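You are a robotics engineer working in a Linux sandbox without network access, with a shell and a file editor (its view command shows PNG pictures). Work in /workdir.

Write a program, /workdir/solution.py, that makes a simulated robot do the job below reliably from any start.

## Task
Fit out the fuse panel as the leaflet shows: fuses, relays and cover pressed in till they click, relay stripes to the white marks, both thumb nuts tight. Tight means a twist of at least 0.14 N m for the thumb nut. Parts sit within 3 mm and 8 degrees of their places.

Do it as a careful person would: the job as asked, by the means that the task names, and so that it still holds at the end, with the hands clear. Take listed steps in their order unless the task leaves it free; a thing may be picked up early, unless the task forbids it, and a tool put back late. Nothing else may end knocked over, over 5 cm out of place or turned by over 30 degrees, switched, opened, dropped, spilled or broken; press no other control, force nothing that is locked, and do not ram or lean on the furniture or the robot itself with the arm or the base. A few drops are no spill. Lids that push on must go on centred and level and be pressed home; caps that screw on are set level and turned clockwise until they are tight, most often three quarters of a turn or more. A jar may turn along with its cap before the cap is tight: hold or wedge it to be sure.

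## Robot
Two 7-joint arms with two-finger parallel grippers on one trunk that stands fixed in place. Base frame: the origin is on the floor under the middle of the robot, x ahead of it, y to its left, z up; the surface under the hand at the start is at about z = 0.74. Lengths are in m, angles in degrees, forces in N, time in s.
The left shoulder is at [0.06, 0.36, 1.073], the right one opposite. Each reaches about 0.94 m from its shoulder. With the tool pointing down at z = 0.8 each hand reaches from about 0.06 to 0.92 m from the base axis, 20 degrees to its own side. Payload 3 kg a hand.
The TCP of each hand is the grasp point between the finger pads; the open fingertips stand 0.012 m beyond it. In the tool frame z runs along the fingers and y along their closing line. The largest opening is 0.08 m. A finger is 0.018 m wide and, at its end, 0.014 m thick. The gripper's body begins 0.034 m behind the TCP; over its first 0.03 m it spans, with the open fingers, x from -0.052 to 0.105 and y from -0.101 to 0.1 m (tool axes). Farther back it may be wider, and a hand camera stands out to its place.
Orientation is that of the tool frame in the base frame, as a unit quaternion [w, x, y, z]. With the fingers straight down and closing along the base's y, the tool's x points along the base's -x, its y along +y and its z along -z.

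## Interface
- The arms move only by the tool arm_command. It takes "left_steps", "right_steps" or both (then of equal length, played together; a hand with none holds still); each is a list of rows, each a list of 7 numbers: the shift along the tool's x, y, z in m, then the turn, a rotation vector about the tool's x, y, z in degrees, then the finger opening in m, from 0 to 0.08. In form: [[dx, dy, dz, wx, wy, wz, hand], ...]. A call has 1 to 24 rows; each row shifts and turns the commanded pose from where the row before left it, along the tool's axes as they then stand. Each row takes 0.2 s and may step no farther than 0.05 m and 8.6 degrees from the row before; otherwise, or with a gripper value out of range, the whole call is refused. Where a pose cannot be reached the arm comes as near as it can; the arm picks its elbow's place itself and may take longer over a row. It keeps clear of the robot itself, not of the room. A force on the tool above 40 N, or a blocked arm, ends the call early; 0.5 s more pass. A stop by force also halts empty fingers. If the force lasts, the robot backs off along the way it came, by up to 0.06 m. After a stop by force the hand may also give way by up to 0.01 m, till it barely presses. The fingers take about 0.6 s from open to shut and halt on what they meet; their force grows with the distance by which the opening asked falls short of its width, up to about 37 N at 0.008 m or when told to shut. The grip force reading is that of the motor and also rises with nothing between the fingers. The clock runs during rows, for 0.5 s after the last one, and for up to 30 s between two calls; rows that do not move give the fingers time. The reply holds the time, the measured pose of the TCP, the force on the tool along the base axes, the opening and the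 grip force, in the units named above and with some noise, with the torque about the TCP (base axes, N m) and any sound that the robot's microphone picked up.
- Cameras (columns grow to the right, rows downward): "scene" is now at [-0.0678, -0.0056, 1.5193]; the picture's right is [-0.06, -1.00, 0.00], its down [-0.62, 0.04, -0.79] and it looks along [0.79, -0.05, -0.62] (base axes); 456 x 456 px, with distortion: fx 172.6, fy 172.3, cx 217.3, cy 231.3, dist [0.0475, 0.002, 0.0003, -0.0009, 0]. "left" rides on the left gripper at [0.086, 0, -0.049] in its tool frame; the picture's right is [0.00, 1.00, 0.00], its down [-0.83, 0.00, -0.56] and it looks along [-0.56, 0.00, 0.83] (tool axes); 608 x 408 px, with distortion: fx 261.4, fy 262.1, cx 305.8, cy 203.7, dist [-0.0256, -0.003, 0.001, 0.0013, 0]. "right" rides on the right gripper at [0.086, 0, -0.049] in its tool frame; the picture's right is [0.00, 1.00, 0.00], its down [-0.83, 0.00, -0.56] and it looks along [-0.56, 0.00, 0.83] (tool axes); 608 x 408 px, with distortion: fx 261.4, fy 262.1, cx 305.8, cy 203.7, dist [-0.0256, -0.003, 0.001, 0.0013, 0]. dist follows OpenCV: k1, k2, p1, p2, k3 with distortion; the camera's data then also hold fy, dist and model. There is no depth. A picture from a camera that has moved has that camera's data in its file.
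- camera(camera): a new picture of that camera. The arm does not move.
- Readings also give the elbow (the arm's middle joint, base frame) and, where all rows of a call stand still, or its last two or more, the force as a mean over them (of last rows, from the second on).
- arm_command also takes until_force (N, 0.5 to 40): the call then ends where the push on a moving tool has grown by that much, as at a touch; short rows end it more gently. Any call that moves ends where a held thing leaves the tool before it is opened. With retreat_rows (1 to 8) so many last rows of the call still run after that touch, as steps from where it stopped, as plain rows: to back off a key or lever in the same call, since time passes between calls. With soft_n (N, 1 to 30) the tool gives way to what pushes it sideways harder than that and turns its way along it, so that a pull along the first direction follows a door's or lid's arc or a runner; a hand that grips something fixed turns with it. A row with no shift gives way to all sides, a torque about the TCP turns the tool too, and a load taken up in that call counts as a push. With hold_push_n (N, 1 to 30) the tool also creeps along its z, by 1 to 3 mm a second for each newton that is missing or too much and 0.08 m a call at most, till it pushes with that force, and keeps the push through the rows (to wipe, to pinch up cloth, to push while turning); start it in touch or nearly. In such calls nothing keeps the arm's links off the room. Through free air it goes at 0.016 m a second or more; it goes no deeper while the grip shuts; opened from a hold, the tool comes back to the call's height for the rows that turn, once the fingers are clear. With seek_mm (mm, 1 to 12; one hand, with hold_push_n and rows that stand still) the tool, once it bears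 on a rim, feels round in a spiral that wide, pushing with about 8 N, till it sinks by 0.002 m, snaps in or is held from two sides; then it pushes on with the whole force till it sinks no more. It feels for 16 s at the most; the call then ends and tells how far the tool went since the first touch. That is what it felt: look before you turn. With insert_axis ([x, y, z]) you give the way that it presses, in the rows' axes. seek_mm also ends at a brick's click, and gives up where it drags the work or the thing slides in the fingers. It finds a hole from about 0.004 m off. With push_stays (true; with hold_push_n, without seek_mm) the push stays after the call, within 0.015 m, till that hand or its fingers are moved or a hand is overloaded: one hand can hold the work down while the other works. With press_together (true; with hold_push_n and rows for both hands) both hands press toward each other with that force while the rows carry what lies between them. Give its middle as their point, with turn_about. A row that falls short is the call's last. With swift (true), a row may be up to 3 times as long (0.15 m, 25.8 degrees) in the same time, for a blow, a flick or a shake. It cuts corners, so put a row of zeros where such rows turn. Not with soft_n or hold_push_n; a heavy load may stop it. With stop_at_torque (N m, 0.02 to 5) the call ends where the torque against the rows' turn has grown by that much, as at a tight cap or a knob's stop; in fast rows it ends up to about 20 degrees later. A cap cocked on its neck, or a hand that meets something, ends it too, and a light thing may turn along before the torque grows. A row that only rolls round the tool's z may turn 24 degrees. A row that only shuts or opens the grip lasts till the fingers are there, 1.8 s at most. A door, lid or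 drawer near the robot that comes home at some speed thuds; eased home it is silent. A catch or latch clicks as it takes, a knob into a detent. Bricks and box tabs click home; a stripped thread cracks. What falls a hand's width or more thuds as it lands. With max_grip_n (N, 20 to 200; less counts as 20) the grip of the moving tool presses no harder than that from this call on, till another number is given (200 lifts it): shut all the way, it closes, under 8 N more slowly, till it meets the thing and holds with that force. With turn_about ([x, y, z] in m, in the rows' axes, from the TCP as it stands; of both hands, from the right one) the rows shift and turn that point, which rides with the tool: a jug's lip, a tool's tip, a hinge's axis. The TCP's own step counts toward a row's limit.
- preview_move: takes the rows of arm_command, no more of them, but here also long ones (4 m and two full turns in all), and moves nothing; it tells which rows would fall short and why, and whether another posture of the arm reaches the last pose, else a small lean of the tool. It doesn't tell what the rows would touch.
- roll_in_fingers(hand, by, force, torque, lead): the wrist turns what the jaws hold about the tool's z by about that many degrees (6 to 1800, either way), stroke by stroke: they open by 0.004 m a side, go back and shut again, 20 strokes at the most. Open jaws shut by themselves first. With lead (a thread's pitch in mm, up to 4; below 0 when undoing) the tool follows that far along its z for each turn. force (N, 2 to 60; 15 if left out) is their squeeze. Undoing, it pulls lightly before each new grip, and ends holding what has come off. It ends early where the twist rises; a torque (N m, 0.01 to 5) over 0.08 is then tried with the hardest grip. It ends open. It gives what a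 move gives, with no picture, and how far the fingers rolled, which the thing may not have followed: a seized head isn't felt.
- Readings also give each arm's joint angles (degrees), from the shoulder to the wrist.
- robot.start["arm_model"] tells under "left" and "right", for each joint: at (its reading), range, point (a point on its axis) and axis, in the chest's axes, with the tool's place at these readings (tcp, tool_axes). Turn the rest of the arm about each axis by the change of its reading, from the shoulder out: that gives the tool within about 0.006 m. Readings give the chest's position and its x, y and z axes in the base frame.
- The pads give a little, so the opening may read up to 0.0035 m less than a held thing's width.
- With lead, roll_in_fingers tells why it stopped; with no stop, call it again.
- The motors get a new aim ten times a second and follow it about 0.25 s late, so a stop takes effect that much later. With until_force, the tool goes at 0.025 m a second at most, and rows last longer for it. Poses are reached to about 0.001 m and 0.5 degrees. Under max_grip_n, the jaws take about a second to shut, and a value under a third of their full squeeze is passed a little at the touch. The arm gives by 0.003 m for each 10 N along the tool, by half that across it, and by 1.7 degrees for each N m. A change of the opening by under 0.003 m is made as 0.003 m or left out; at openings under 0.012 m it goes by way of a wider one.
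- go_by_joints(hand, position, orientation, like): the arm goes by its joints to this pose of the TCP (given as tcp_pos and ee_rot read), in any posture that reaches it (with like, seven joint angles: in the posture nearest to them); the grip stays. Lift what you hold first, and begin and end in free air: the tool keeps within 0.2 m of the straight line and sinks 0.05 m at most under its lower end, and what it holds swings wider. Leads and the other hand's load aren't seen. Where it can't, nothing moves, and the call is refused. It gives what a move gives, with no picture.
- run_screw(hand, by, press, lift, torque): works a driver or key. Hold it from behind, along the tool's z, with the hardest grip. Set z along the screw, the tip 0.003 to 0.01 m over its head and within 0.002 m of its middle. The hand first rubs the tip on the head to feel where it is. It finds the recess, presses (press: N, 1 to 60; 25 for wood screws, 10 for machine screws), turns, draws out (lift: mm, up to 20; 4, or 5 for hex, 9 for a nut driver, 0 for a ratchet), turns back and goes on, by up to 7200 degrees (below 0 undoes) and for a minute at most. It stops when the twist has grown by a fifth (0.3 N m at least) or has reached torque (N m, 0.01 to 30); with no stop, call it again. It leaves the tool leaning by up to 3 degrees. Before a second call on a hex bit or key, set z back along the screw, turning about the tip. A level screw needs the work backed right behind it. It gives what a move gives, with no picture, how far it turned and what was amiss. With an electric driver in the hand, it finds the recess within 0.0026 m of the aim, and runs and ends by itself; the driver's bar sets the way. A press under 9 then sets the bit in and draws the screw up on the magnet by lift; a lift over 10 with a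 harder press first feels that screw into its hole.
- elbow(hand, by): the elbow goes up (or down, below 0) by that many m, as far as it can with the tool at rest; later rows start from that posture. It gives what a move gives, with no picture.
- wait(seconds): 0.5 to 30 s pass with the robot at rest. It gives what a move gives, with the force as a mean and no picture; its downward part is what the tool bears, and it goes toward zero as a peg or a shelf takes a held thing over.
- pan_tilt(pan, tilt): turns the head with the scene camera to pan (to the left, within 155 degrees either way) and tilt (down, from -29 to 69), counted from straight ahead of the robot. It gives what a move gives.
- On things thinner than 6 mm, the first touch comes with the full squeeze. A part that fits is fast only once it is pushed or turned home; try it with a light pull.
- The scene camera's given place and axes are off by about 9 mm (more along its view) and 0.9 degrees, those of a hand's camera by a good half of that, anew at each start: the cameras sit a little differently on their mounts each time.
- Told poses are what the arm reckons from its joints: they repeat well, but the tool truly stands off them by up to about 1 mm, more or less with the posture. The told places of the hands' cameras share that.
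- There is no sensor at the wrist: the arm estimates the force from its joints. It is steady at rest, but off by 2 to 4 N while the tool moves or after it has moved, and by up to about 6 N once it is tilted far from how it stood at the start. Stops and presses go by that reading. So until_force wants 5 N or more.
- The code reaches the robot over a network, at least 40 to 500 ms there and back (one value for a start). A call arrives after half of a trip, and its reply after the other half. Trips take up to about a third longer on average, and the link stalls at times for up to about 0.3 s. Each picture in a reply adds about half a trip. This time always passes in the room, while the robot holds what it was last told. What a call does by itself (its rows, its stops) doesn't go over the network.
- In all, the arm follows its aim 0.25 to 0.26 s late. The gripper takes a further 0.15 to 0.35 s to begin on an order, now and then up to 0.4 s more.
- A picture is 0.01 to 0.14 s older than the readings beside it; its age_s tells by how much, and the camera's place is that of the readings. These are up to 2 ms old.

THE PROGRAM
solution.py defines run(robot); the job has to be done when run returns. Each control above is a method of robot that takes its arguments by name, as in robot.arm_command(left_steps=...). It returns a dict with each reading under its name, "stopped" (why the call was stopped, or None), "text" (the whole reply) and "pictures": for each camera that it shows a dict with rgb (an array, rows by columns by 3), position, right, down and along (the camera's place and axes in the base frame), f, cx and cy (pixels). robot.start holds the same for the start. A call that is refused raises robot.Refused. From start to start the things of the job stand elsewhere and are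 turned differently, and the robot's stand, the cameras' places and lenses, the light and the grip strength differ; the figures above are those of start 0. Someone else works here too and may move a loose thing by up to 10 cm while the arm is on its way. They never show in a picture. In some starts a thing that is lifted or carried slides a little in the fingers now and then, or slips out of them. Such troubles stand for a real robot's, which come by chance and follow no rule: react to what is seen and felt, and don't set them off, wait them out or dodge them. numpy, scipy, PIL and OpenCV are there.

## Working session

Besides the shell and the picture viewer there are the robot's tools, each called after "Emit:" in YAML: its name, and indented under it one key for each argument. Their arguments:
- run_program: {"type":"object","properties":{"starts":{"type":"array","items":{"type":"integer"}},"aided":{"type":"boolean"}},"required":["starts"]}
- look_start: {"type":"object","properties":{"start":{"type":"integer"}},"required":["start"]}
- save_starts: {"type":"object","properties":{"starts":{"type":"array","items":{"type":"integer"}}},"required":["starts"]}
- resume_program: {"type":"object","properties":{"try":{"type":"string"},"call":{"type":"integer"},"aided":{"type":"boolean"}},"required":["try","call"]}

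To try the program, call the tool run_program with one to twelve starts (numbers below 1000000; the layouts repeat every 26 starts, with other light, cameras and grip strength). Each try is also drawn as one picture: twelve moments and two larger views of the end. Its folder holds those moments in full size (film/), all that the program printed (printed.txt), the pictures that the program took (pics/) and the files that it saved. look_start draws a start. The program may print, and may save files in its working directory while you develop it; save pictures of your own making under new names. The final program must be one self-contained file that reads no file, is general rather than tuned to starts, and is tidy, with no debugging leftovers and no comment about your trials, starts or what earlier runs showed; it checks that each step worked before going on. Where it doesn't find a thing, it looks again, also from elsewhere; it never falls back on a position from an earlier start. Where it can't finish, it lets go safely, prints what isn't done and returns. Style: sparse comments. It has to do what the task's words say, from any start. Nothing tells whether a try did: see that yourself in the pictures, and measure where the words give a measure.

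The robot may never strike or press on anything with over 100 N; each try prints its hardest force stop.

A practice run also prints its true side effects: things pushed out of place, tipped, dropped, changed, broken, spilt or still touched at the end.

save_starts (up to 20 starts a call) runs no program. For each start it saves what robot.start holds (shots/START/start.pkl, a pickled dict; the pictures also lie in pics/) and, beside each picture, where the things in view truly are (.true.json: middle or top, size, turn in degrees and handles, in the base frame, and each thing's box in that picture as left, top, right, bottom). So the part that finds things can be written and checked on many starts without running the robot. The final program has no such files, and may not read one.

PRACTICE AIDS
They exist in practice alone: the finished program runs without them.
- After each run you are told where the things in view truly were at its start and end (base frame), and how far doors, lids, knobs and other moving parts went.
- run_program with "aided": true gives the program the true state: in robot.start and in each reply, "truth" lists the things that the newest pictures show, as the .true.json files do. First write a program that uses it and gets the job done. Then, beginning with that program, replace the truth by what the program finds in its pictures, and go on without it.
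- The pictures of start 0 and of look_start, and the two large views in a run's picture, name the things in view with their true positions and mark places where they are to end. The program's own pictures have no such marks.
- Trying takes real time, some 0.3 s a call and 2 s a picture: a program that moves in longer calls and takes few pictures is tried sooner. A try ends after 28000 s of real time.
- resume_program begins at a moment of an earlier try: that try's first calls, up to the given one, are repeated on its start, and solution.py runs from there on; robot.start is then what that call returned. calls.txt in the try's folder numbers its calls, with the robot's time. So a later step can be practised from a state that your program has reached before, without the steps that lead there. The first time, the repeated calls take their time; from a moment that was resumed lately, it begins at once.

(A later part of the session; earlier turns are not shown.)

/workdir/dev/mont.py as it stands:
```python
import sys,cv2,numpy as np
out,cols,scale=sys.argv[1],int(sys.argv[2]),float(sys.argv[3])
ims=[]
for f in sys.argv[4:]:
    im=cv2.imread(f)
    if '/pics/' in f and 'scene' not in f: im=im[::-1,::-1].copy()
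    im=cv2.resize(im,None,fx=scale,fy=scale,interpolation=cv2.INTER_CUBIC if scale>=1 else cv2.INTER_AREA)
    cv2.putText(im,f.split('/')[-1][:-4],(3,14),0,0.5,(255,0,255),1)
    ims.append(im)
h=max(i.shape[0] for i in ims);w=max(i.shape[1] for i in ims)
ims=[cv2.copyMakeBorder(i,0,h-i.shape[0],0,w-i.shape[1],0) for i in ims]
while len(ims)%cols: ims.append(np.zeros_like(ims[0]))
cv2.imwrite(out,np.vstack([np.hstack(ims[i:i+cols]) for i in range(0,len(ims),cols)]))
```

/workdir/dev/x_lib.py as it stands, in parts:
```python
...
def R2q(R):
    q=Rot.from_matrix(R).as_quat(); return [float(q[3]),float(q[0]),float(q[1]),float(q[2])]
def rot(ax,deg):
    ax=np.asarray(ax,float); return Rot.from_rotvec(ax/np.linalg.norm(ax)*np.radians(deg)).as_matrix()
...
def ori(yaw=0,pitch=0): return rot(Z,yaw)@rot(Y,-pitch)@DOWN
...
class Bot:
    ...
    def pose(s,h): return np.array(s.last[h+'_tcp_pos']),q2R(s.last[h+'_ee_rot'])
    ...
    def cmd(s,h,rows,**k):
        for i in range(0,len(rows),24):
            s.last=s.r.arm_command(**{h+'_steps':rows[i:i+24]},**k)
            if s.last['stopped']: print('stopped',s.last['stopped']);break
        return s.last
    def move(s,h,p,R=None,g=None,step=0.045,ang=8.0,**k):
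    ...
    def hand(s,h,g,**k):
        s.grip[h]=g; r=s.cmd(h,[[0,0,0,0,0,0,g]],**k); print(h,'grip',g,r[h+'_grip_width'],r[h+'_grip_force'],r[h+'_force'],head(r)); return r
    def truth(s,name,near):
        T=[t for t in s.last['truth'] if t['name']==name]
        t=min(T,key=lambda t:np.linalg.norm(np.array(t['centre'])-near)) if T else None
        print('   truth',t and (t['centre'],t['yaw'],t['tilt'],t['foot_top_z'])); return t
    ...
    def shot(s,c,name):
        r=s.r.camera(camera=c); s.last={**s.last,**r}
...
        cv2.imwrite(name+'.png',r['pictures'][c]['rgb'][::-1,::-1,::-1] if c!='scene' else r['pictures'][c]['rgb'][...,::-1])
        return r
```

```bash
cd /workdir
cat > dev/x5.py <<'E'
def run(robot):
    b=Bot(robot); A=np.array
    def joints(h,p,R,like=None):
        t=b.last['time_s']
        b.last=robot.go_by_joints(hand=h,position=[float(v) for v in p],orientation=R2q(R),**({'like':like} if like else {})); b.c[h]=(A(p,float),R)
        print('GBJ',h,round(b.last['time_s']-t,1),np.round((b.pose(h)[0]-p)*1e3,1),b.last[h+'_joint angles'],head(b.last))
    def raw(h,rows,**k):
        r=b.cmd(h,rows,**k); print('RAW',k,r[h+'_tcp_pos'],r[h+'_force'],r[h+'_moment'],r['time_s'],head(r)); b.c[h]=b.pose(h); return r
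    c=A([0.674,-0.44,0.753]); d=rot(Z,157)@X; RA=ori(-23); p=c+d*0.003+Z*0.003
    joints('right',p+Z*.06,RA,[0,30,0,110,0,40,20]); b.hand('right',.045); b.shot('right','r0')
    b.move('right',p,RA,step=.02); b.shot('right','r1')
    b.hand('right',0.0); b.move('right',p+Z*.1); b.shot('right','r2')
    H=A([0.48,0,0.87]); RA=rot(X,45)@ori(90); RB=rot(X,-53)@ori(-90)
    joints('right',H,RA,[0,20,20,135,40,20,-100])
    top=H+RA@A([-0.021,0,0.003]); pb=top-RB@A([0,0,0.003])
    joints('left',pb-RB[:,2]*0.06,RB,[0,20,20,135,-40,20,-100]); b.hand('left',.045); b.shot('left','r3'); b.shot('scene','s0')
    b.move('left',pb,RB,step=.02); b.shot('left','r4')
    b.hand('left',0.0); b.hand('right',0.045); b.move('right',H-RA[:,2]*.05); b.shot('right','r5')
    joints('right',[0.5,-0.25,0.92],ori(97),[10,10,0,130,0,40,-90])
    RI=rot(X,-8)@ori(-90); s=A([0.707,0.0535,0.7705]); pi=s+Z*(0.036)-RI[:,2]*.003
    joints('left',pi+Z*.06,RI,[25,45,0,80,0,55,-65]); b.move('left',pi+Z*.006); b.shot('left','r6'); b.truth('black relay',s)
    b.move('left',pi-Z*.02,step=.003,until_force=8); b.truth('black relay',s)
    raw('left',[[0,0,0,0,0,0,0]]*10,hold_push_n=25,insert_axis=[float(v) for v in RI.T@-Z]); b.shot('left','r7'); b.truth('black relay',s)
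    b.hand('left',0.045); b.move('left',pi+Z*.03,RI); b.shot('left','r8'); b.truth('black relay',s)
    joints('left',[0.5,0.35,0.92],ori(0),[0,10,0,130,0,40,0])
    # link
    c=A([0.556,-0.226,0.7555]); R=ori(97); p=c+Z*.007
    b.move('right',p+Z*.04,R,g=.04); b.shot('right','k0'); b.move('right',p,step=.02); b.shot('right','k1'); b.hand('right',0); b.move('right',p+Z*.08); b.shot('right','k2'); b.shot('right','k2')
    s=A([0.6645,-0.167,0.770]); R=ori(0)
    b.move('right',s+Z*.07,R); b.move('right',s+Z*.027,R); b.shot('right','k3'); b.truth('copper link',s)
    b.move('right',s+Z*.003,step=.003,until_force=6); b.shot('right','k4'); b.truth('copper link',s)
    b.hand('right',.035); b.move('right',s+Z*.07); b.shot('right','k5'); b.truth('copper link',s)
    # nut
    c=A([0.533,-0.365,0.7465]); p=c+Z*.009
    b.move('right',p+Z*.07,R); b.move('right',p+Z*.02,g=.04); b.shot('right','n0'); b.move('right',p,step=.02); b.shot('right','n1'); b.hand('right',0); b.move('right',p+Z*.09); b.shot('right','n2')
    s=A([0.6385,-0.167,0.7715+.0065+.009])
    b.move('right',s+Z*.06); b.move('right',s+Z*.017); b.shot('right','n3'); b.truth('thumb nut',s)
    b.move('right',s,step=.003,until_force=6); b.shot('right','n4'); b.truth('thumb nut',s)
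    for i in range(4):
        b.last=r=robot.roll_in_fingers(hand='right',by=720,force=15,torque=0.2,lead=1.0); print('ROLL',r['time_s'],r['right_tcp_pos'],r['right_force'],r['right_grip_width'],r['right_joint angles'][-1],head(r)); b.shot('right',f'n{5+i}'); b.truth('thumb nut',s)
        if 'tight' in head(r) or 'twist' in head(r): break
    b.c['right']=b.pose('right'); b.grip['right']=.035; b.move('right',b.c['right'][0]+Z*.07); b.shot('right','n9')
    b.move('right',[.5,-.35,.95])
    # cover
    c=A([0.668,0.388,0.78]); R=ori(-3); b.hand('left',.07)
    b.move('left',c+A([-.05,0,.09]),R); b.shot('left','c0'); b.move('left',c+A([0.03,0,.09]),ori(-90,0)); b.shot('left','c1'); b.move('left',c+Z*.06,R); b.shot('left','c2')
    b.move('left',c-Z*.006,step=.02); b.shot('left','c3'); b.hand('left',0); b.move('left',c+Z*.09); b.shot('left','c4')
    s=A([0.6297,-0.0245,0.80]); R=ori(-90)
    b.move('left',s+Z*.07,R); b.move('left',s+Z*.02); b.shot('left','c5'); b.truth('fuse cover',s)
    b.move('left',s-Z*.015,step=.003,until_force=8); b.shot('left','c6'); b.truth('fuse cover',s)
    raw('left',[[0,0,0,0,0,0,0]]*10,hold_push_n=25); b.shot('left','c7'); b.truth('fuse cover',s)
    b.hand('left',.06); b.move('left',s+Z*.06); b.shot('left','c8'); b.truth('fuse cover',s)
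E
cat dev/x_lib.py dev/x5.py > solution.py
```

```text
(no output)
```

Emit:
run_program:
  starts: [0]
  aided: true

```text
start 0: the program ran to its end; ended at 141 s after 92 calls; force stops 0; side effects: none; picture: runs/008_start0/film.png
truly, at the start (base frame, m): copper link middle [0.556, -0.226, 0.755], turned 7.0 degrees; green fuse middle [0.492, 0.102, 0.744], turned -103.0 degrees; yellow fuse middle [0.795, 0.011, 0.749], turned -16.0 degrees; orange fuse middle [0.525, 0.2, 0.744], turned -134.0 degrees; yellow fuse middle [0.45, -0.047, 0.744], turned -106.0 degrees; blue fuse middle [0.464, 0.201, 0.744], turned 6.0 degrees; green fuse middle [0.53, -0.112, 0.744], turned 139.0 degrees; red fuse middle [0.491, 0.023, 0.744], turned 84.0 degrees; yellow fuse middle [0.552, 0.069, 0.744], turned 139.0 degrees; black relay middle [0.796, -0.27, 0.753], turned -111.0 degrees; blue relay middle [0.814, -0.154, 0.753], turned 15.0 degrees; black relay middle [0.674, -0.44, 0.753], turned 157.0 degrees; brown relay middle [0.879, -0.38, 0.753], turned -90.0 degrees; thumb nut middle [0.533, -0.365, 0.746], turned -87.0 degrees; thumb nut middle [0.768, -0.4, 0.746], turned 92.0 degrees; fuse cover middle [0.668, 0.388, 0.76], turned -3.0 degrees
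truly, at the end (base frame, m): copper link middle [0.664, -0.167, 0.77], turned -91.0 degrees; green fuse middle [0.492, 0.102, 0.744], turned -103.0 degrees; yellow fuse middle [0.795, 0.011, 0.749], turned -16.0 degrees; orange fuse middle [0.525, 0.2, 0.744], turned -134.0 degrees; yellow fuse middle [0.45, -0.047, 0.744], turned -106.0 degrees; blue fuse middle [0.464, 0.201, 0.744], turned 6.0 degrees; green fuse middle [0.53, -0.112, 0.744], turned 139.0 degrees; red fuse middle [0.491, 0.023, 0.744], turned 84.0 degrees; yellow fuse middle [0.552, 0.069, 0.744], turned 139.0 degrees; black relay middle [0.796, -0.27, 0.753], turned -111.0 degrees; blue relay middle [0.814, -0.154, 0.753], turned 15.0 degrees; black relay middle [0.708, 0.053, 0.778], turned -90.0 degrees; brown relay middle [0.879, -0.38, 0.753], turned -90.0 degrees; thumb nut middle [0.611, -0.266, 0.746], turned 83.0 degrees; thumb nut middle [0.768, -0.4, 0.746], turned 92.0 degrees; fuse cover middle [0.63, -0.025, 0.781], turned -90.0 degrees
0.6, 0.1, 0.4] 0.0 -44.8 fingers rolled: 0.0 | strokes: 0 | stopped: the jaws are shut, and hold nothing
   truth ([0.611, -0.266, 0.746], 83.0, 180, [0.74, 0.753])
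ROLL 107.0 [0.6375, -0.1671, 0.7951] [0.6, 0.2, 0.5] 0.0 -44.8 fingers rolled: 0.0 | strokes: 0 | stopped: the jaws are shut, and hold nothing
   truth ([0.611, -0.266, 0.746], 83.0, 180, [0.74, 0.753])
right err mm [-0.5 -0.3  0.3] deg [ 0.09  0.07 -0.  ] F [1.8, -0.3, 0.2] w 0.035 t 108.6 q [8, 27, 11, 114, -8, 39, -46]
right err mm [-0.2 -0.5 -0.1] deg [ 0.16 -0.03  0.09] F [2.7, -0.8, -0.8] w 0.035 t 110.9 q [-5, -8, 7, 147, 2, 40, -70]
left grip 0.07 0.07 0.0 [1.6, -2.5, 0.8] 
left err mm [ 0.2 -0.1 -0.7] deg [-0.22  0.35 -0.21] F [0.9, -1.9, 1.0] w 0.07 t 113.8 q [-1, 20, -2, 125, 2, 36, -7]
left err mm [ 0.4 -0.6 -1. ] deg [-0.16  0.32 -0.16] F [-0.5, -1.7, -1.7] w 0.07 t 117.2 q [-14, 31, 12, 107, -9, 43, -87]
left err mm [ 0.6 -0.5  0.3] deg [-0.33  0.35 -0.21] F [1.8, -2.0, 0.7] w 0.07 t 120.6 q [1, 30, -3, 114, 3, 37, -8]
left err mm [ 0.4 -1.1  0. ] deg [-0.33  0.35 -0.44] F [1.4, -0.1, 1.8] w 0.07 t 122.6 q [0, 38, -3, 112, 4, 30, -8]
left grip 0 0.0455 36.8 [2.5, 0.4, 1.5] 
left err mm [-0.3 -0.7 -0.3] deg [-0.21  0.58 -0.44] F [1.7, 0.3, 0.6] w 0.0455 t 126.5 q [1, 26, -3, 114, 3, 40, -8]
left err mm [-0.5 -0.4  1.5] deg [-0.16 -0.    0.16] F [-0.7, -0.9, -1.3] w 0.0455 t 130.0 q [19, 39, 18, 94, -15, 49, -47]
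left err mm [-1.  -0.7  1.4] deg [-0.32 -0.   -0.32] F [0.1, 1.3, 1.3] w 0.0455 t 131.2 q [20, 44, 17, 94, -16, 44, -47]
   truth ([0.629, -0.026, 0.808], -90.0, 1, [0.786, 0.829])
stopped stopped in row 8 (left hand): the force on the tool changed by as much as was asked; the commanded pose now lies on the row's line, as far along as the tool got
left err mm [-1.2 -0.8 22.5] deg [-0.16 -0.   -0.32] F [-0.8, 0.2, 1.8] w 0.0455 t 133.8 q [20, 46, 16, 93, -17, 44, -47]
   >> stopped in row 8 (left hand): the force on the tool changed by as much as was asked; the commanded pose now lies on the row's line, as far along as the tool got
   truth ([0.629, -0.026, 0.794], -90.0, 0, [0.774, 0.814])
RAW {'hold_push_n': 25} [0.63, -0.0247, 0.7945] [-6.8, 6.0, 24.7] [0.09, 0.41, -0.12] 137.0 heard: snap
   truth ([0.63, -0.025, 0.781], -90.0, 0, [0.761, 0.801])
left grip 0.06 0.0604 0.2 [0.3, -0.2, 1.5] 
left err mm [ -2.1  -0.9 -11.7] deg [ 0.49 -0.    0.08] F [1.5, -0.6, 1.1] w 0.0604 t 140.8 q [19, 41, 18, 94, -16, 47, -47]
   truth ([0.63, -0.025, 0.781], -90.0, 0, [0.761, 0.801])
```

```bash
cd /workdir; R=$(ls -d runs/*|tail -1); echo $R; cut -c1-330 $R/printed.txt | grep -vE "err mm .* F \[-?[0-3]\.., -?[0-3]\.., -?[0-3]\..\]" | sed -e 's/deg \[[^]]*\]//' | head -48; python3 dev/mont.py tmp/m.png 4 0.8 $R/r[1-8].png $R/k[1-5].png $R/n[1-49].png $R/c[1478].png
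```

```text
runs/008_start0
GBJ right 2.2 [ 0.2 -1.  -0.2] [-5.7, 33.3, -1.8, 111.9, 1.7, 34.9, 14.4] 
right grip 0.045 0.0449 0.1 [2.6, 0.5, 0.2] 
right grip 0.0 0.0261 36.4 [0.6, 0.5, -0.1] 
GBJ right 4.8 [0.1 0.  0. ] [-18.6, 30.3, 57.2, 133.5, 70.8, 13.8, -128.1] 
GBJ left 3.6 [ 0.1 -0.1  0.5] [-59.1, 53.8, 78.8, 148.4, 0.2, 6.8, -82.7] 
left grip 0.045 0.0449 0.1 [0.1, -0.4, 0.3] 
left grip 0.0 0.0251 37.6 [-0.3, 0.3, -1.4] 
right grip 0.045 0.0449 0.0 [2.2, 1.0, -0.1] 
GBJ right 3.1 [ 0.1 -0.3 -0.3] [2.5, -1.4, 11.6, 145.7, 0.4, 35.8, -83.4] 
GBJ left 3.8 [ 0.2  0.5 -0.1] [22.4, 41.3, 2.1, 89.0, 7.9, 46.9, -71.4] 
   truth ([0.707, 0.053, 0.795], -90.0, 0, [0.777, 0.813])
stopped stopped in row 7 (left hand): the force on the tool changed by as much as was asked; the commanded pose now lies on the row's line, as far along as the tool got
   >> stopped in row 7 (left hand): the force on the tool changed by as much as was asked; the commanded pose now lies on the row's line, as far along as the tool got
   truth ([0.708, 0.053, 0.784], -90.0, 0, [0.766, 0.802])
RAW {'hold_push_n': 25, 'insert_axis': [0.13917310096006544, 3.0902636218869226e-17, 0.9902680687415703]} [0.708, 0.0539, 0.7985] [-6.7, 3.5, 24.9] [0.13, 0.32, -0.09] 39.7 heard: snap
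   truth ([0.708, 0.053, 0.778], -90.0, 0, [0.76, 0.796])
left grip 0.045 0.0452 0.0 [1.5, -0.7, 1.5] 
FAR 
   truth ([0.708, 0.053, 0.778], -90.0, 0, [0.76, 0.796])
GBJ left 3.1 [-0.4  0.5  0.1] [2.3, -3.5, -1.1, 148.2, 0.3, 35.3, 0.9] 
right grip 0 0.0191 37.8 [0.6, -1.1, 0.2] 
   truth ([0.664, -0.167, 0.789], -90.0, 0, [0.787, 0.791])
stopped stopped in row 8 (right hand): the force on the tool changed by as much as was asked; the commanded pose now lies on the row's line, as far along as the tool got
   >> stopped in row 8 (right hand): the force on the tool changed by as much as was asked; the commanded pose now lies on the row's line, as far along as the tool got
   truth ([0.665, -0.166, 0.775], -90.0, 0, [0.773, 0.776])
right grip 0.035 0.035 0.1 [2.1, -0.8, -1.5] 
   truth ([0.664, -0.166, 0.77], -90.0, 0, [0.769, 0.772])
right grip 0 0.0201 37.5 [1.5, 0.0, 1.0] 
   truth ([0.64, -0.168, 0.795], -87.0, 0, [0.788, 0.801])
stopped stopped in row 5 (right hand): the force on the tool changed by as much as was asked; the commanded pose now lies on the row's line, as far along as the tool got
   >> stopped in row 5 (right hand): the force on the tool changed by as much as was asked; the commanded pose now lies on the row's line, as far along as the tool got
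   truth ([0.639, -0.167, 0.784], -68.0, 0, [0.778, 0.791])
ROLL 98.9 [0.6375, -0.1671, 0.7951] [0.7, 0.1, 0.5] 0.0 -44.8 fingers rolled: 110.0 | strokes: 2 | stopped: the grip shut on nothing
   truth ([0.611, -0.266, 0.746], 83.0, 180, [0.74, 0.753])
ROLL 101.7 [0.6375, -0.1671, 0.7951] [0.7, 0.1, 0.5] 0.0 -44.8 fingers rolled: 0.0 | strokes: 0 | stopped: the jaws are shut, and hold nothing
   truth ([0.611, -0.266, 0.746], 83.0, 180, [0.74, 0.753])
ROLL 104.3 [0.6375, -0.1671, 0.7951] [0.6, 0.1, 0.4] 0.0 -44.8 fingers rolled: 0.0 | strokes: 0 | stopped: the jaws are shut, and hold nothing
   truth ([0.611, -0.266, 0.746], 83.0, 180, [0.74, 0.753])
ROLL 107.0 [0.6375, -0.1671, 0.7951] [0.6, 0.2, 0.5] 0.0 -44.8 fingers rolled: 0.0 | strokes: 0 | stopped: the jaws are shut, and hold nothing
   truth ([0.611, -0.266, 0.746], 83.0, 180, [0.74, 0.753])
left grip 0.07 0.07 0.0 [1.6, -2.5, 0.8] 
left grip 0 0.0455 36.8 [2.5, 0.4, 1.5] 
   truth ([0.629, -0.026, 0.808], -90.0, 1, [0.786, 0.829])
stopped stopped in row 8 (left hand): the force on the tool changed by as much as was asked; the commanded pose now lies on the row's line, as far along as the tool got
   >> stopped in row 8 (left hand): the force on the tool changed by as much as was asked; the commanded pose now lies on the row's line, as far along as the tool got
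   truth ([0.629, -0.026, 0.794], -90.0, 0, [0.774, 0.814])
RAW {'hold_push_n': 25} [0.63, -0.0247, 0.7945] [-6.8, 6.0, 24.7] [0.09, 0.41, -0.12] 137.0 heard: snap
   truth ([0.63, -0.025, 0.781], -90.0, 0, [0.761, 0.801])
```

View /workdir/tmp/m.png

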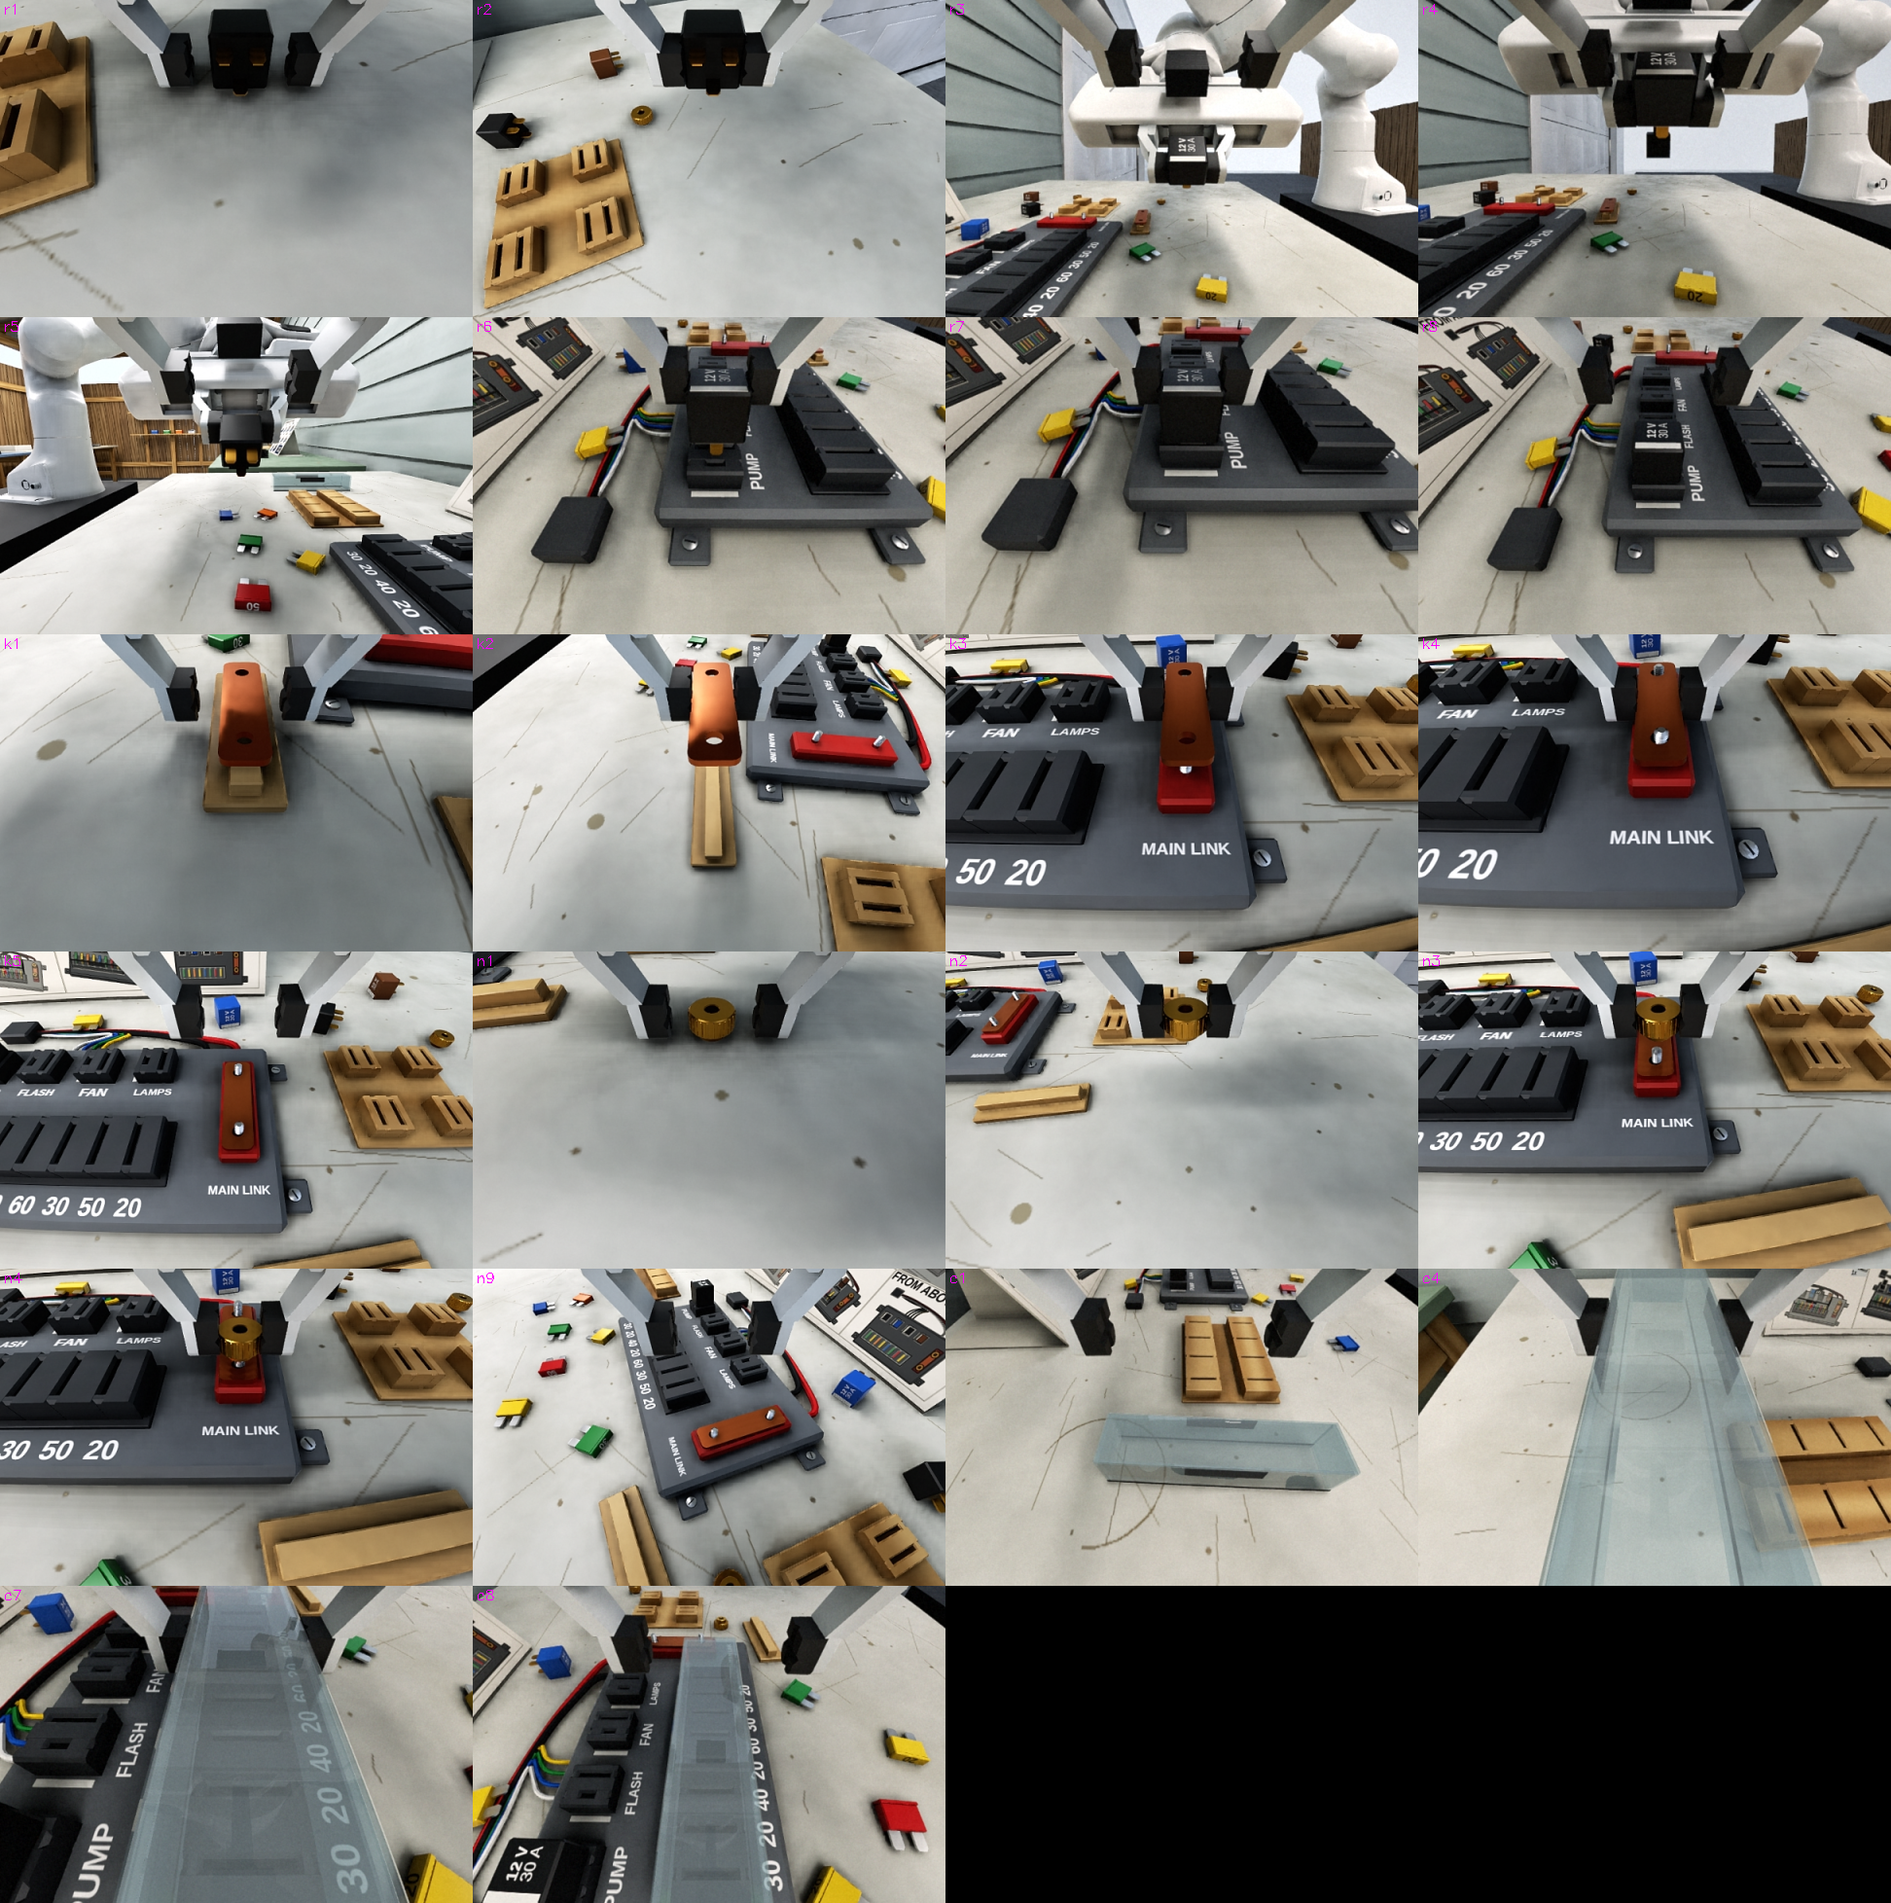

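```bash
cd /workdir && ls && cat dev/x_lib.py && cat dev/x5.py && cat runs/008_start0/calls.txt | tail -70
```

```text
dev
pics
runs
shots
solution.py
start0
tmp
import numpy as np, cv2, pickle, time
from scipy.spatial.transform import Rotation as Rot
def q2R(q): return Rot.from_quat([q[1],q[2],q[3],q[0]]).as_matrix()
def R2q(R):
    q=Rot.from_matrix(R).as_quat(); return [float(q[3]),float(q[0]),float(q[1]),float(q[2])]
def rot(ax,deg):
    ax=np.asarray(ax,float); return Rot.from_rotvec(ax/np.linalg.norm(ax)*np.radians(deg)).as_matrix()
X,Y,Z=np.eye(3)
DOWN=np.diag([-1.,1.,-1.])
def ori(yaw=0,pitch=0): return rot(Z,yaw)@rot(Y,-pitch)@DOWN
def head(r): return ' | '.join(l for l in r['text'].split('\n') if not l.startswith(('left_','right_','chest','head','time_s','left joints','right joints')))
class Bot:
    def __init__(s,robot):
        s.r=robot; s.last=robot.start; s.grip={h:robot.start[h+'_grip_width'] for h in('left','right')}; s.n=0
        s.grip={h:min(0.08,round(v+0.0004,3)) for h,v in s.grip.items()}
        s.c={h:s.pose(h) for h in('left','right')}
    def pose(s,h): return np.array(s.last[h+'_tcp_pos']),q2R(s.last[h+'_ee_rot'])
    def rows(s,p0,R0,p1,R1,g,step=0.045,ang=8.0):
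        rv=Rot.from_matrix(R0.T@R1).as_rotvec()
        n=int(max(1,np.ceil(np.linalg.norm(p1-p0)/step),np.ceil(np.degrees(np.linalg.norm(rv))/ang)))
        out=[];R=R0;dR=Rot.from_rotvec(rv/n).as_matrix()
        for i in range(n):
            out.append([*map(float,R.T@(p1-p0)/n),*map(float,np.degrees(rv/n)),float(g)]);R=R@dR
        return out
    def cmd(s,h,rows,**k):
        for i in range(0,len(rows),24):
            s.last=s.r.arm_command(**{h+'_steps':rows[i:i+24]},**k)
            if s.last['stopped']: print('stopped',s.last['stopped']);break
        return s.last
    def move(s,h,p,R=None,g=None,step=0.045,ang=8.0,**k):
        p0,R0=s.c[h]
        if R is None:R=R0
        if g is not None:s.grip[h]=g
        r=s.cmd(h,s.rows(p0,R0,np.array(p,float),R,s.grip[h],step,ang),**k)
        p1,R1=s.pose(h)
        far=np.linalg.norm(p1-p)>.012 or np.linalg.norm(R1-R)>.06
        if far and not r['stopped']: print('FAR',head(r))
        s.c[h]=(p1,R1) if r['stopped'] or far else (np.array(p,float),R)
        print(h,'err mm',np.round((p1-p)*1e3,2),'deg',np.round(np.degrees(Rot.from_matrix(R1@R.T).as_rotvec()),2),'F',r[h+'_force'],'w',r[h+'_grip_width'],'t',r['time_s'],'q',np.round(r[h+'_joint angles']).astype(int).tolist())
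        if head(r): print('   >>',head(r))
        return r
    def hand(s,h,g,**k):
        s.grip[h]=g; r=s.cmd(h,[[0,0,0,0,0,0,g]],**k); print(h,'grip',g,r[h+'_grip_width'],r[h+'_grip_force'],r[h+'_force'],head(r)); return r
    def truth(s,name,near):
        T=[t for t in s.last['truth'] if t['name']==name]
        t=min(T,key=lambda t:np.linalg.norm(np.array(t['centre'])-near)) if T else None
        print('   truth',t and (t['centre'],t['yaw'],t['tilt'],t['foot_top_z'])); return t
    def look(s,h,target,dist,yaw,pitch,name):
        R=ori(yaw,pitch); along=R@np.array([-0.5632,0,0.8263]); cam=np.array(target)-along*dist
        s.move(h,cam-R@np.array([0.086,0,-0.049]),R); return s.shot(h,name)
    def shot(s,c,name):
        r=s.r.camera(camera=c); s.last={**s.last,**r}
        pickle.dump({**s.last,**r},open(name+'.pkl','wb'))
        cv2.imwrite(name+'.png',r['pictures'][c]['rgb'][::-1,::-1,::-1] if c!='scene' else r['pictures'][c]['rgb'][...,::-1])
        return r
def run(robot):
    b=Bot(robot); A=np.array
    def joints(h,p,R,like=None):
        t=b.last['time_s']
        b.last=robot.go_by_joints(hand=h,position=[float(v) for v in p],orientation=R2q(R),**({'like':like} if like else {})); b.c[h]=(A(p,float),R)
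        print('GBJ',h,round(b.last['time_s']-t,1),np.round((b.pose(h)[0]-p)*1e3,1),b.last[h+'_joint angles'],head(b.last))
    def raw(h,rows,**k):
        r=b.cmd(h,rows,**k); print('RAW',k,r[h+'_tcp_pos'],r[h+'_force'],r[h+'_moment'],r['time_s'],head(r)); b.c[h]=b.pose(h); return r
    c=A([0.674,-0.44,0.753]); d=rot(Z,157)@X; RA=ori(-23); p=c+d*0.003+Z*0.003
    joints('right',p+Z*.06,RA,[0,30,0,110,0,40,20]); b.hand('right',.045); b.shot('right','r0')
    b.move('right',p,RA,step=.02); b.shot('right','r1')
    b.hand('right',0.0); b.move('right',p+Z*.1); b.shot('right','r2')
    H=A([0.48,0,0.87]); RA=rot(X,45)@ori(90); RB=rot(X,-53)@ori(-90)
    joints('right',H,RA,[0,20,20,135,40,20,-100])
    top=H+RA@A([-0.021,0,0.003]); pb=top-RB@A([0,0,0.003])
    joints('left',pb-RB[:,2]*0.06,RB,[0,20,20,135,-40,20,-100]); b.hand('left',.045); b.shot('left','r3'); b.shot('scene','s0')
    b.move('left',pb,RB,step=.02); b.shot('left','r4')
    b.hand('left',0.0); b.hand('right',0.045); b.move('right',H-RA[:,2]*.05); b.shot('right','r5')
    joints('right',[0.5,-0.25,0.92],ori(97),[10,10,0,130,0,40,-90])
    RI=rot(X,-8)@ori(-90); s=A([0.707,0.0535,0.7705]); pi=s+Z*(0.036)-RI[:,2]*.003
    joints('left',pi+Z*.06,RI,[25,45,0,80,0,55,-65]); b.move('left',pi+Z*.006); b.shot('left','r6'); b.truth('black relay',s)
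    b.move('left',pi-Z*.02,step=.003,until_force=8); b.truth('black relay',s)
    raw('left',[[0,0,0,0,0,0,0]]*10,hold_push_n=25,insert_axis=[float(v) for v in RI.T@-Z]); b.shot('left','r7'); b.truth('black relay',s)
    b.hand('left',0.045); b.move('left',pi+Z*.03,RI); b.shot('left','r8'); b.truth('black relay',s)
    joints('left',[0.5,0.35,0.92],ori(0),[0,10,0,130,0,40,0])
    # link
    c=A([0.556,-0.226,0.7555]); R=ori(97); p=c+Z*.007
    b.move('right',p+Z*.04,R,g=.04); b.shot('right','k0'); b.move('right',p,step=.02); b.shot('right','k1'); b.hand('right',0); b.move('right',p+Z*.08); b.shot('right','k2'); b.shot('right','k2')
    s=A([0.6645,-0.167,0.770]); R=ori(0)
    b.move('right',s+Z*.07,R); b.move('right',s+Z*.027,R); b.shot('right','k3'); b.truth('copper link',s)
    b.move('right',s+Z*.003,step=.003,until_force=6); b.shot('right','k4'); b.truth('copper link',s)
    b.hand('right',.035); b.move('right',s+Z*.07); b.shot('right','k5'); b.truth('copper link',s)
    # nut
    c=A([0.533,-0.365,0.7465]); p=c+Z*.009
    b.move('right',p+Z*.07,R); b.move('right',p+Z*.02,g=.04); b.shot('right','n0'); b.move('right',p,step=.02); b.shot('right','n1'); b.hand('right',0); b.move('right',p+Z*.09); b.shot('right','n2')
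    s=A([0.6385,-0.167,0.7715+.0065+.009])
    b.move('right',s+Z*.06); b.move('right',s+Z*.017); b.shot('right','n3'); b.truth('thumb nut',s)
    b.move('right',s,step=.003,until_force=6); b.shot('right','n4'); b.truth('thumb nut',s)
    for i in range(4):
        b.last=r=robot.roll_in_fingers(hand='right',by=720,force=15,torque=0.2,lead=1.0); print('ROLL',r['time_s'],r['right_tcp_pos'],r['right_force'],r['right_grip_width'],r['right_joint angles'][-1],head(r)); b.shot('right',f'n{5+i}'); b.truth('thumb nut',s)
        if 'tight' in head(r) or 'twist' in head(r): break
    b.c['right']=b.pose('right'); b.grip['right']=.035; b.move('right',b.c['right'][0]+Z*.07); b.shot('right','n9')
    b.move('right',[.5,-.35,.95])
    # cover
    c=A([0.668,0.388,0.78]); R=ori(-3); b.hand('left',.07)
    b.move('left',c+A([-.05,0,.09]),R); b.shot('left','c0'); b.move('left',c+A([0.03,0,.09]),ori(-90,0)); b.shot('left','c1'); b.move('left',c+Z*.06,R); b.shot('left','c2')
    b.move('left',c-Z*.006,step=.02); b.shot('left','c3'); b.hand('left',0); b.move('left',c+Z*.09); b.shot('left','c4')
    s=A([0.6297,-0.0245,0.80]); R=ori(-90)
    b.move('left',s+Z*.07,R); b.move('left',s+Z*.02); b.shot('left','c5'); b.truth('fuse cover',s)
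    b.move('left',s-Z*.015,step=.003,until_force=8); b.shot('left','c6'); b.truth('fuse cover',s)
    raw('left',[[0,0,0,0,0,0,0]]*10,hold_push_n=25); b.shot('left','c7'); b.truth('fuse cover',s)
    b.hand('left',.06); b.move('left',s+Z*.06); b.shot('left','c8'); b.truth('fuse cover',s)
23 34.6 s camera
24 37.0 s arm_command
25 39.7 s arm_command
26 40.0 s camera
27 42.4 s arm_command
28 43.5 s arm_command
29 43.7 s camera
30 46.6 s go_by_joints
31 48.1 s arm_command
32 48.3 s camera
33 49.9 s arm_command
34 50.2 s camera
35 51.7 s arm_command
36 52.9 s arm_command
37 53.1 s camera
38 53.5 s camera
39 57.2 s arm_command
40 58.3 s arm_command
41 58.6 s camera
42 61.1 s arm_command
43 61.3 s camera
44 62.9 s arm_command
45 64.1 s arm_command
46 64.4 s camera
47 66.5 s arm_command
48 68.2 s arm_command
49 68.5 s camera
50 69.8 s arm_command
51 70.1 s camera
52 71.6 s arm_command
53 72.7 s arm_command
54 73.0 s camera
55 74.9 s arm_command
56 75.9 s arm_command
57 76.1 s camera
58 78.0 s arm_command
59 78.3 s camera
60 98.9 s roll_in_fingers
61 99.2 s camera
62 101.7 s roll_in_fingers
63 101.9 s camera
64 104.3 s roll_in_fingers
65 104.6 s camera
66 107.0 s roll_in_fingers
67 107.2 s camera
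68 108.6 s arm_command
69 108.8 s camera
70 110.9 s arm_command
71 112.3 s arm_command
72 113.8 s arm_command
73 114.0 s camera
74 117.2 s arm_command
75 117.5 s camera
76 120.6 s arm_command
77 120.9 s camera
78 122.6 s arm_command
79 122.9 s camera
80 125.2 s arm_command
81 126.5 s arm_command
82 126.8 s camera
83 130.0 s arm_command
84 131.2 s arm_command
85 131.4 s camera
86 133.8 s arm_command
87 134.1 s camera
88 137.0 s arm_command
89 137.2 s camera
90 139.6 s arm_command
91 140.8 s arm_command
92 141.0 s camera
```

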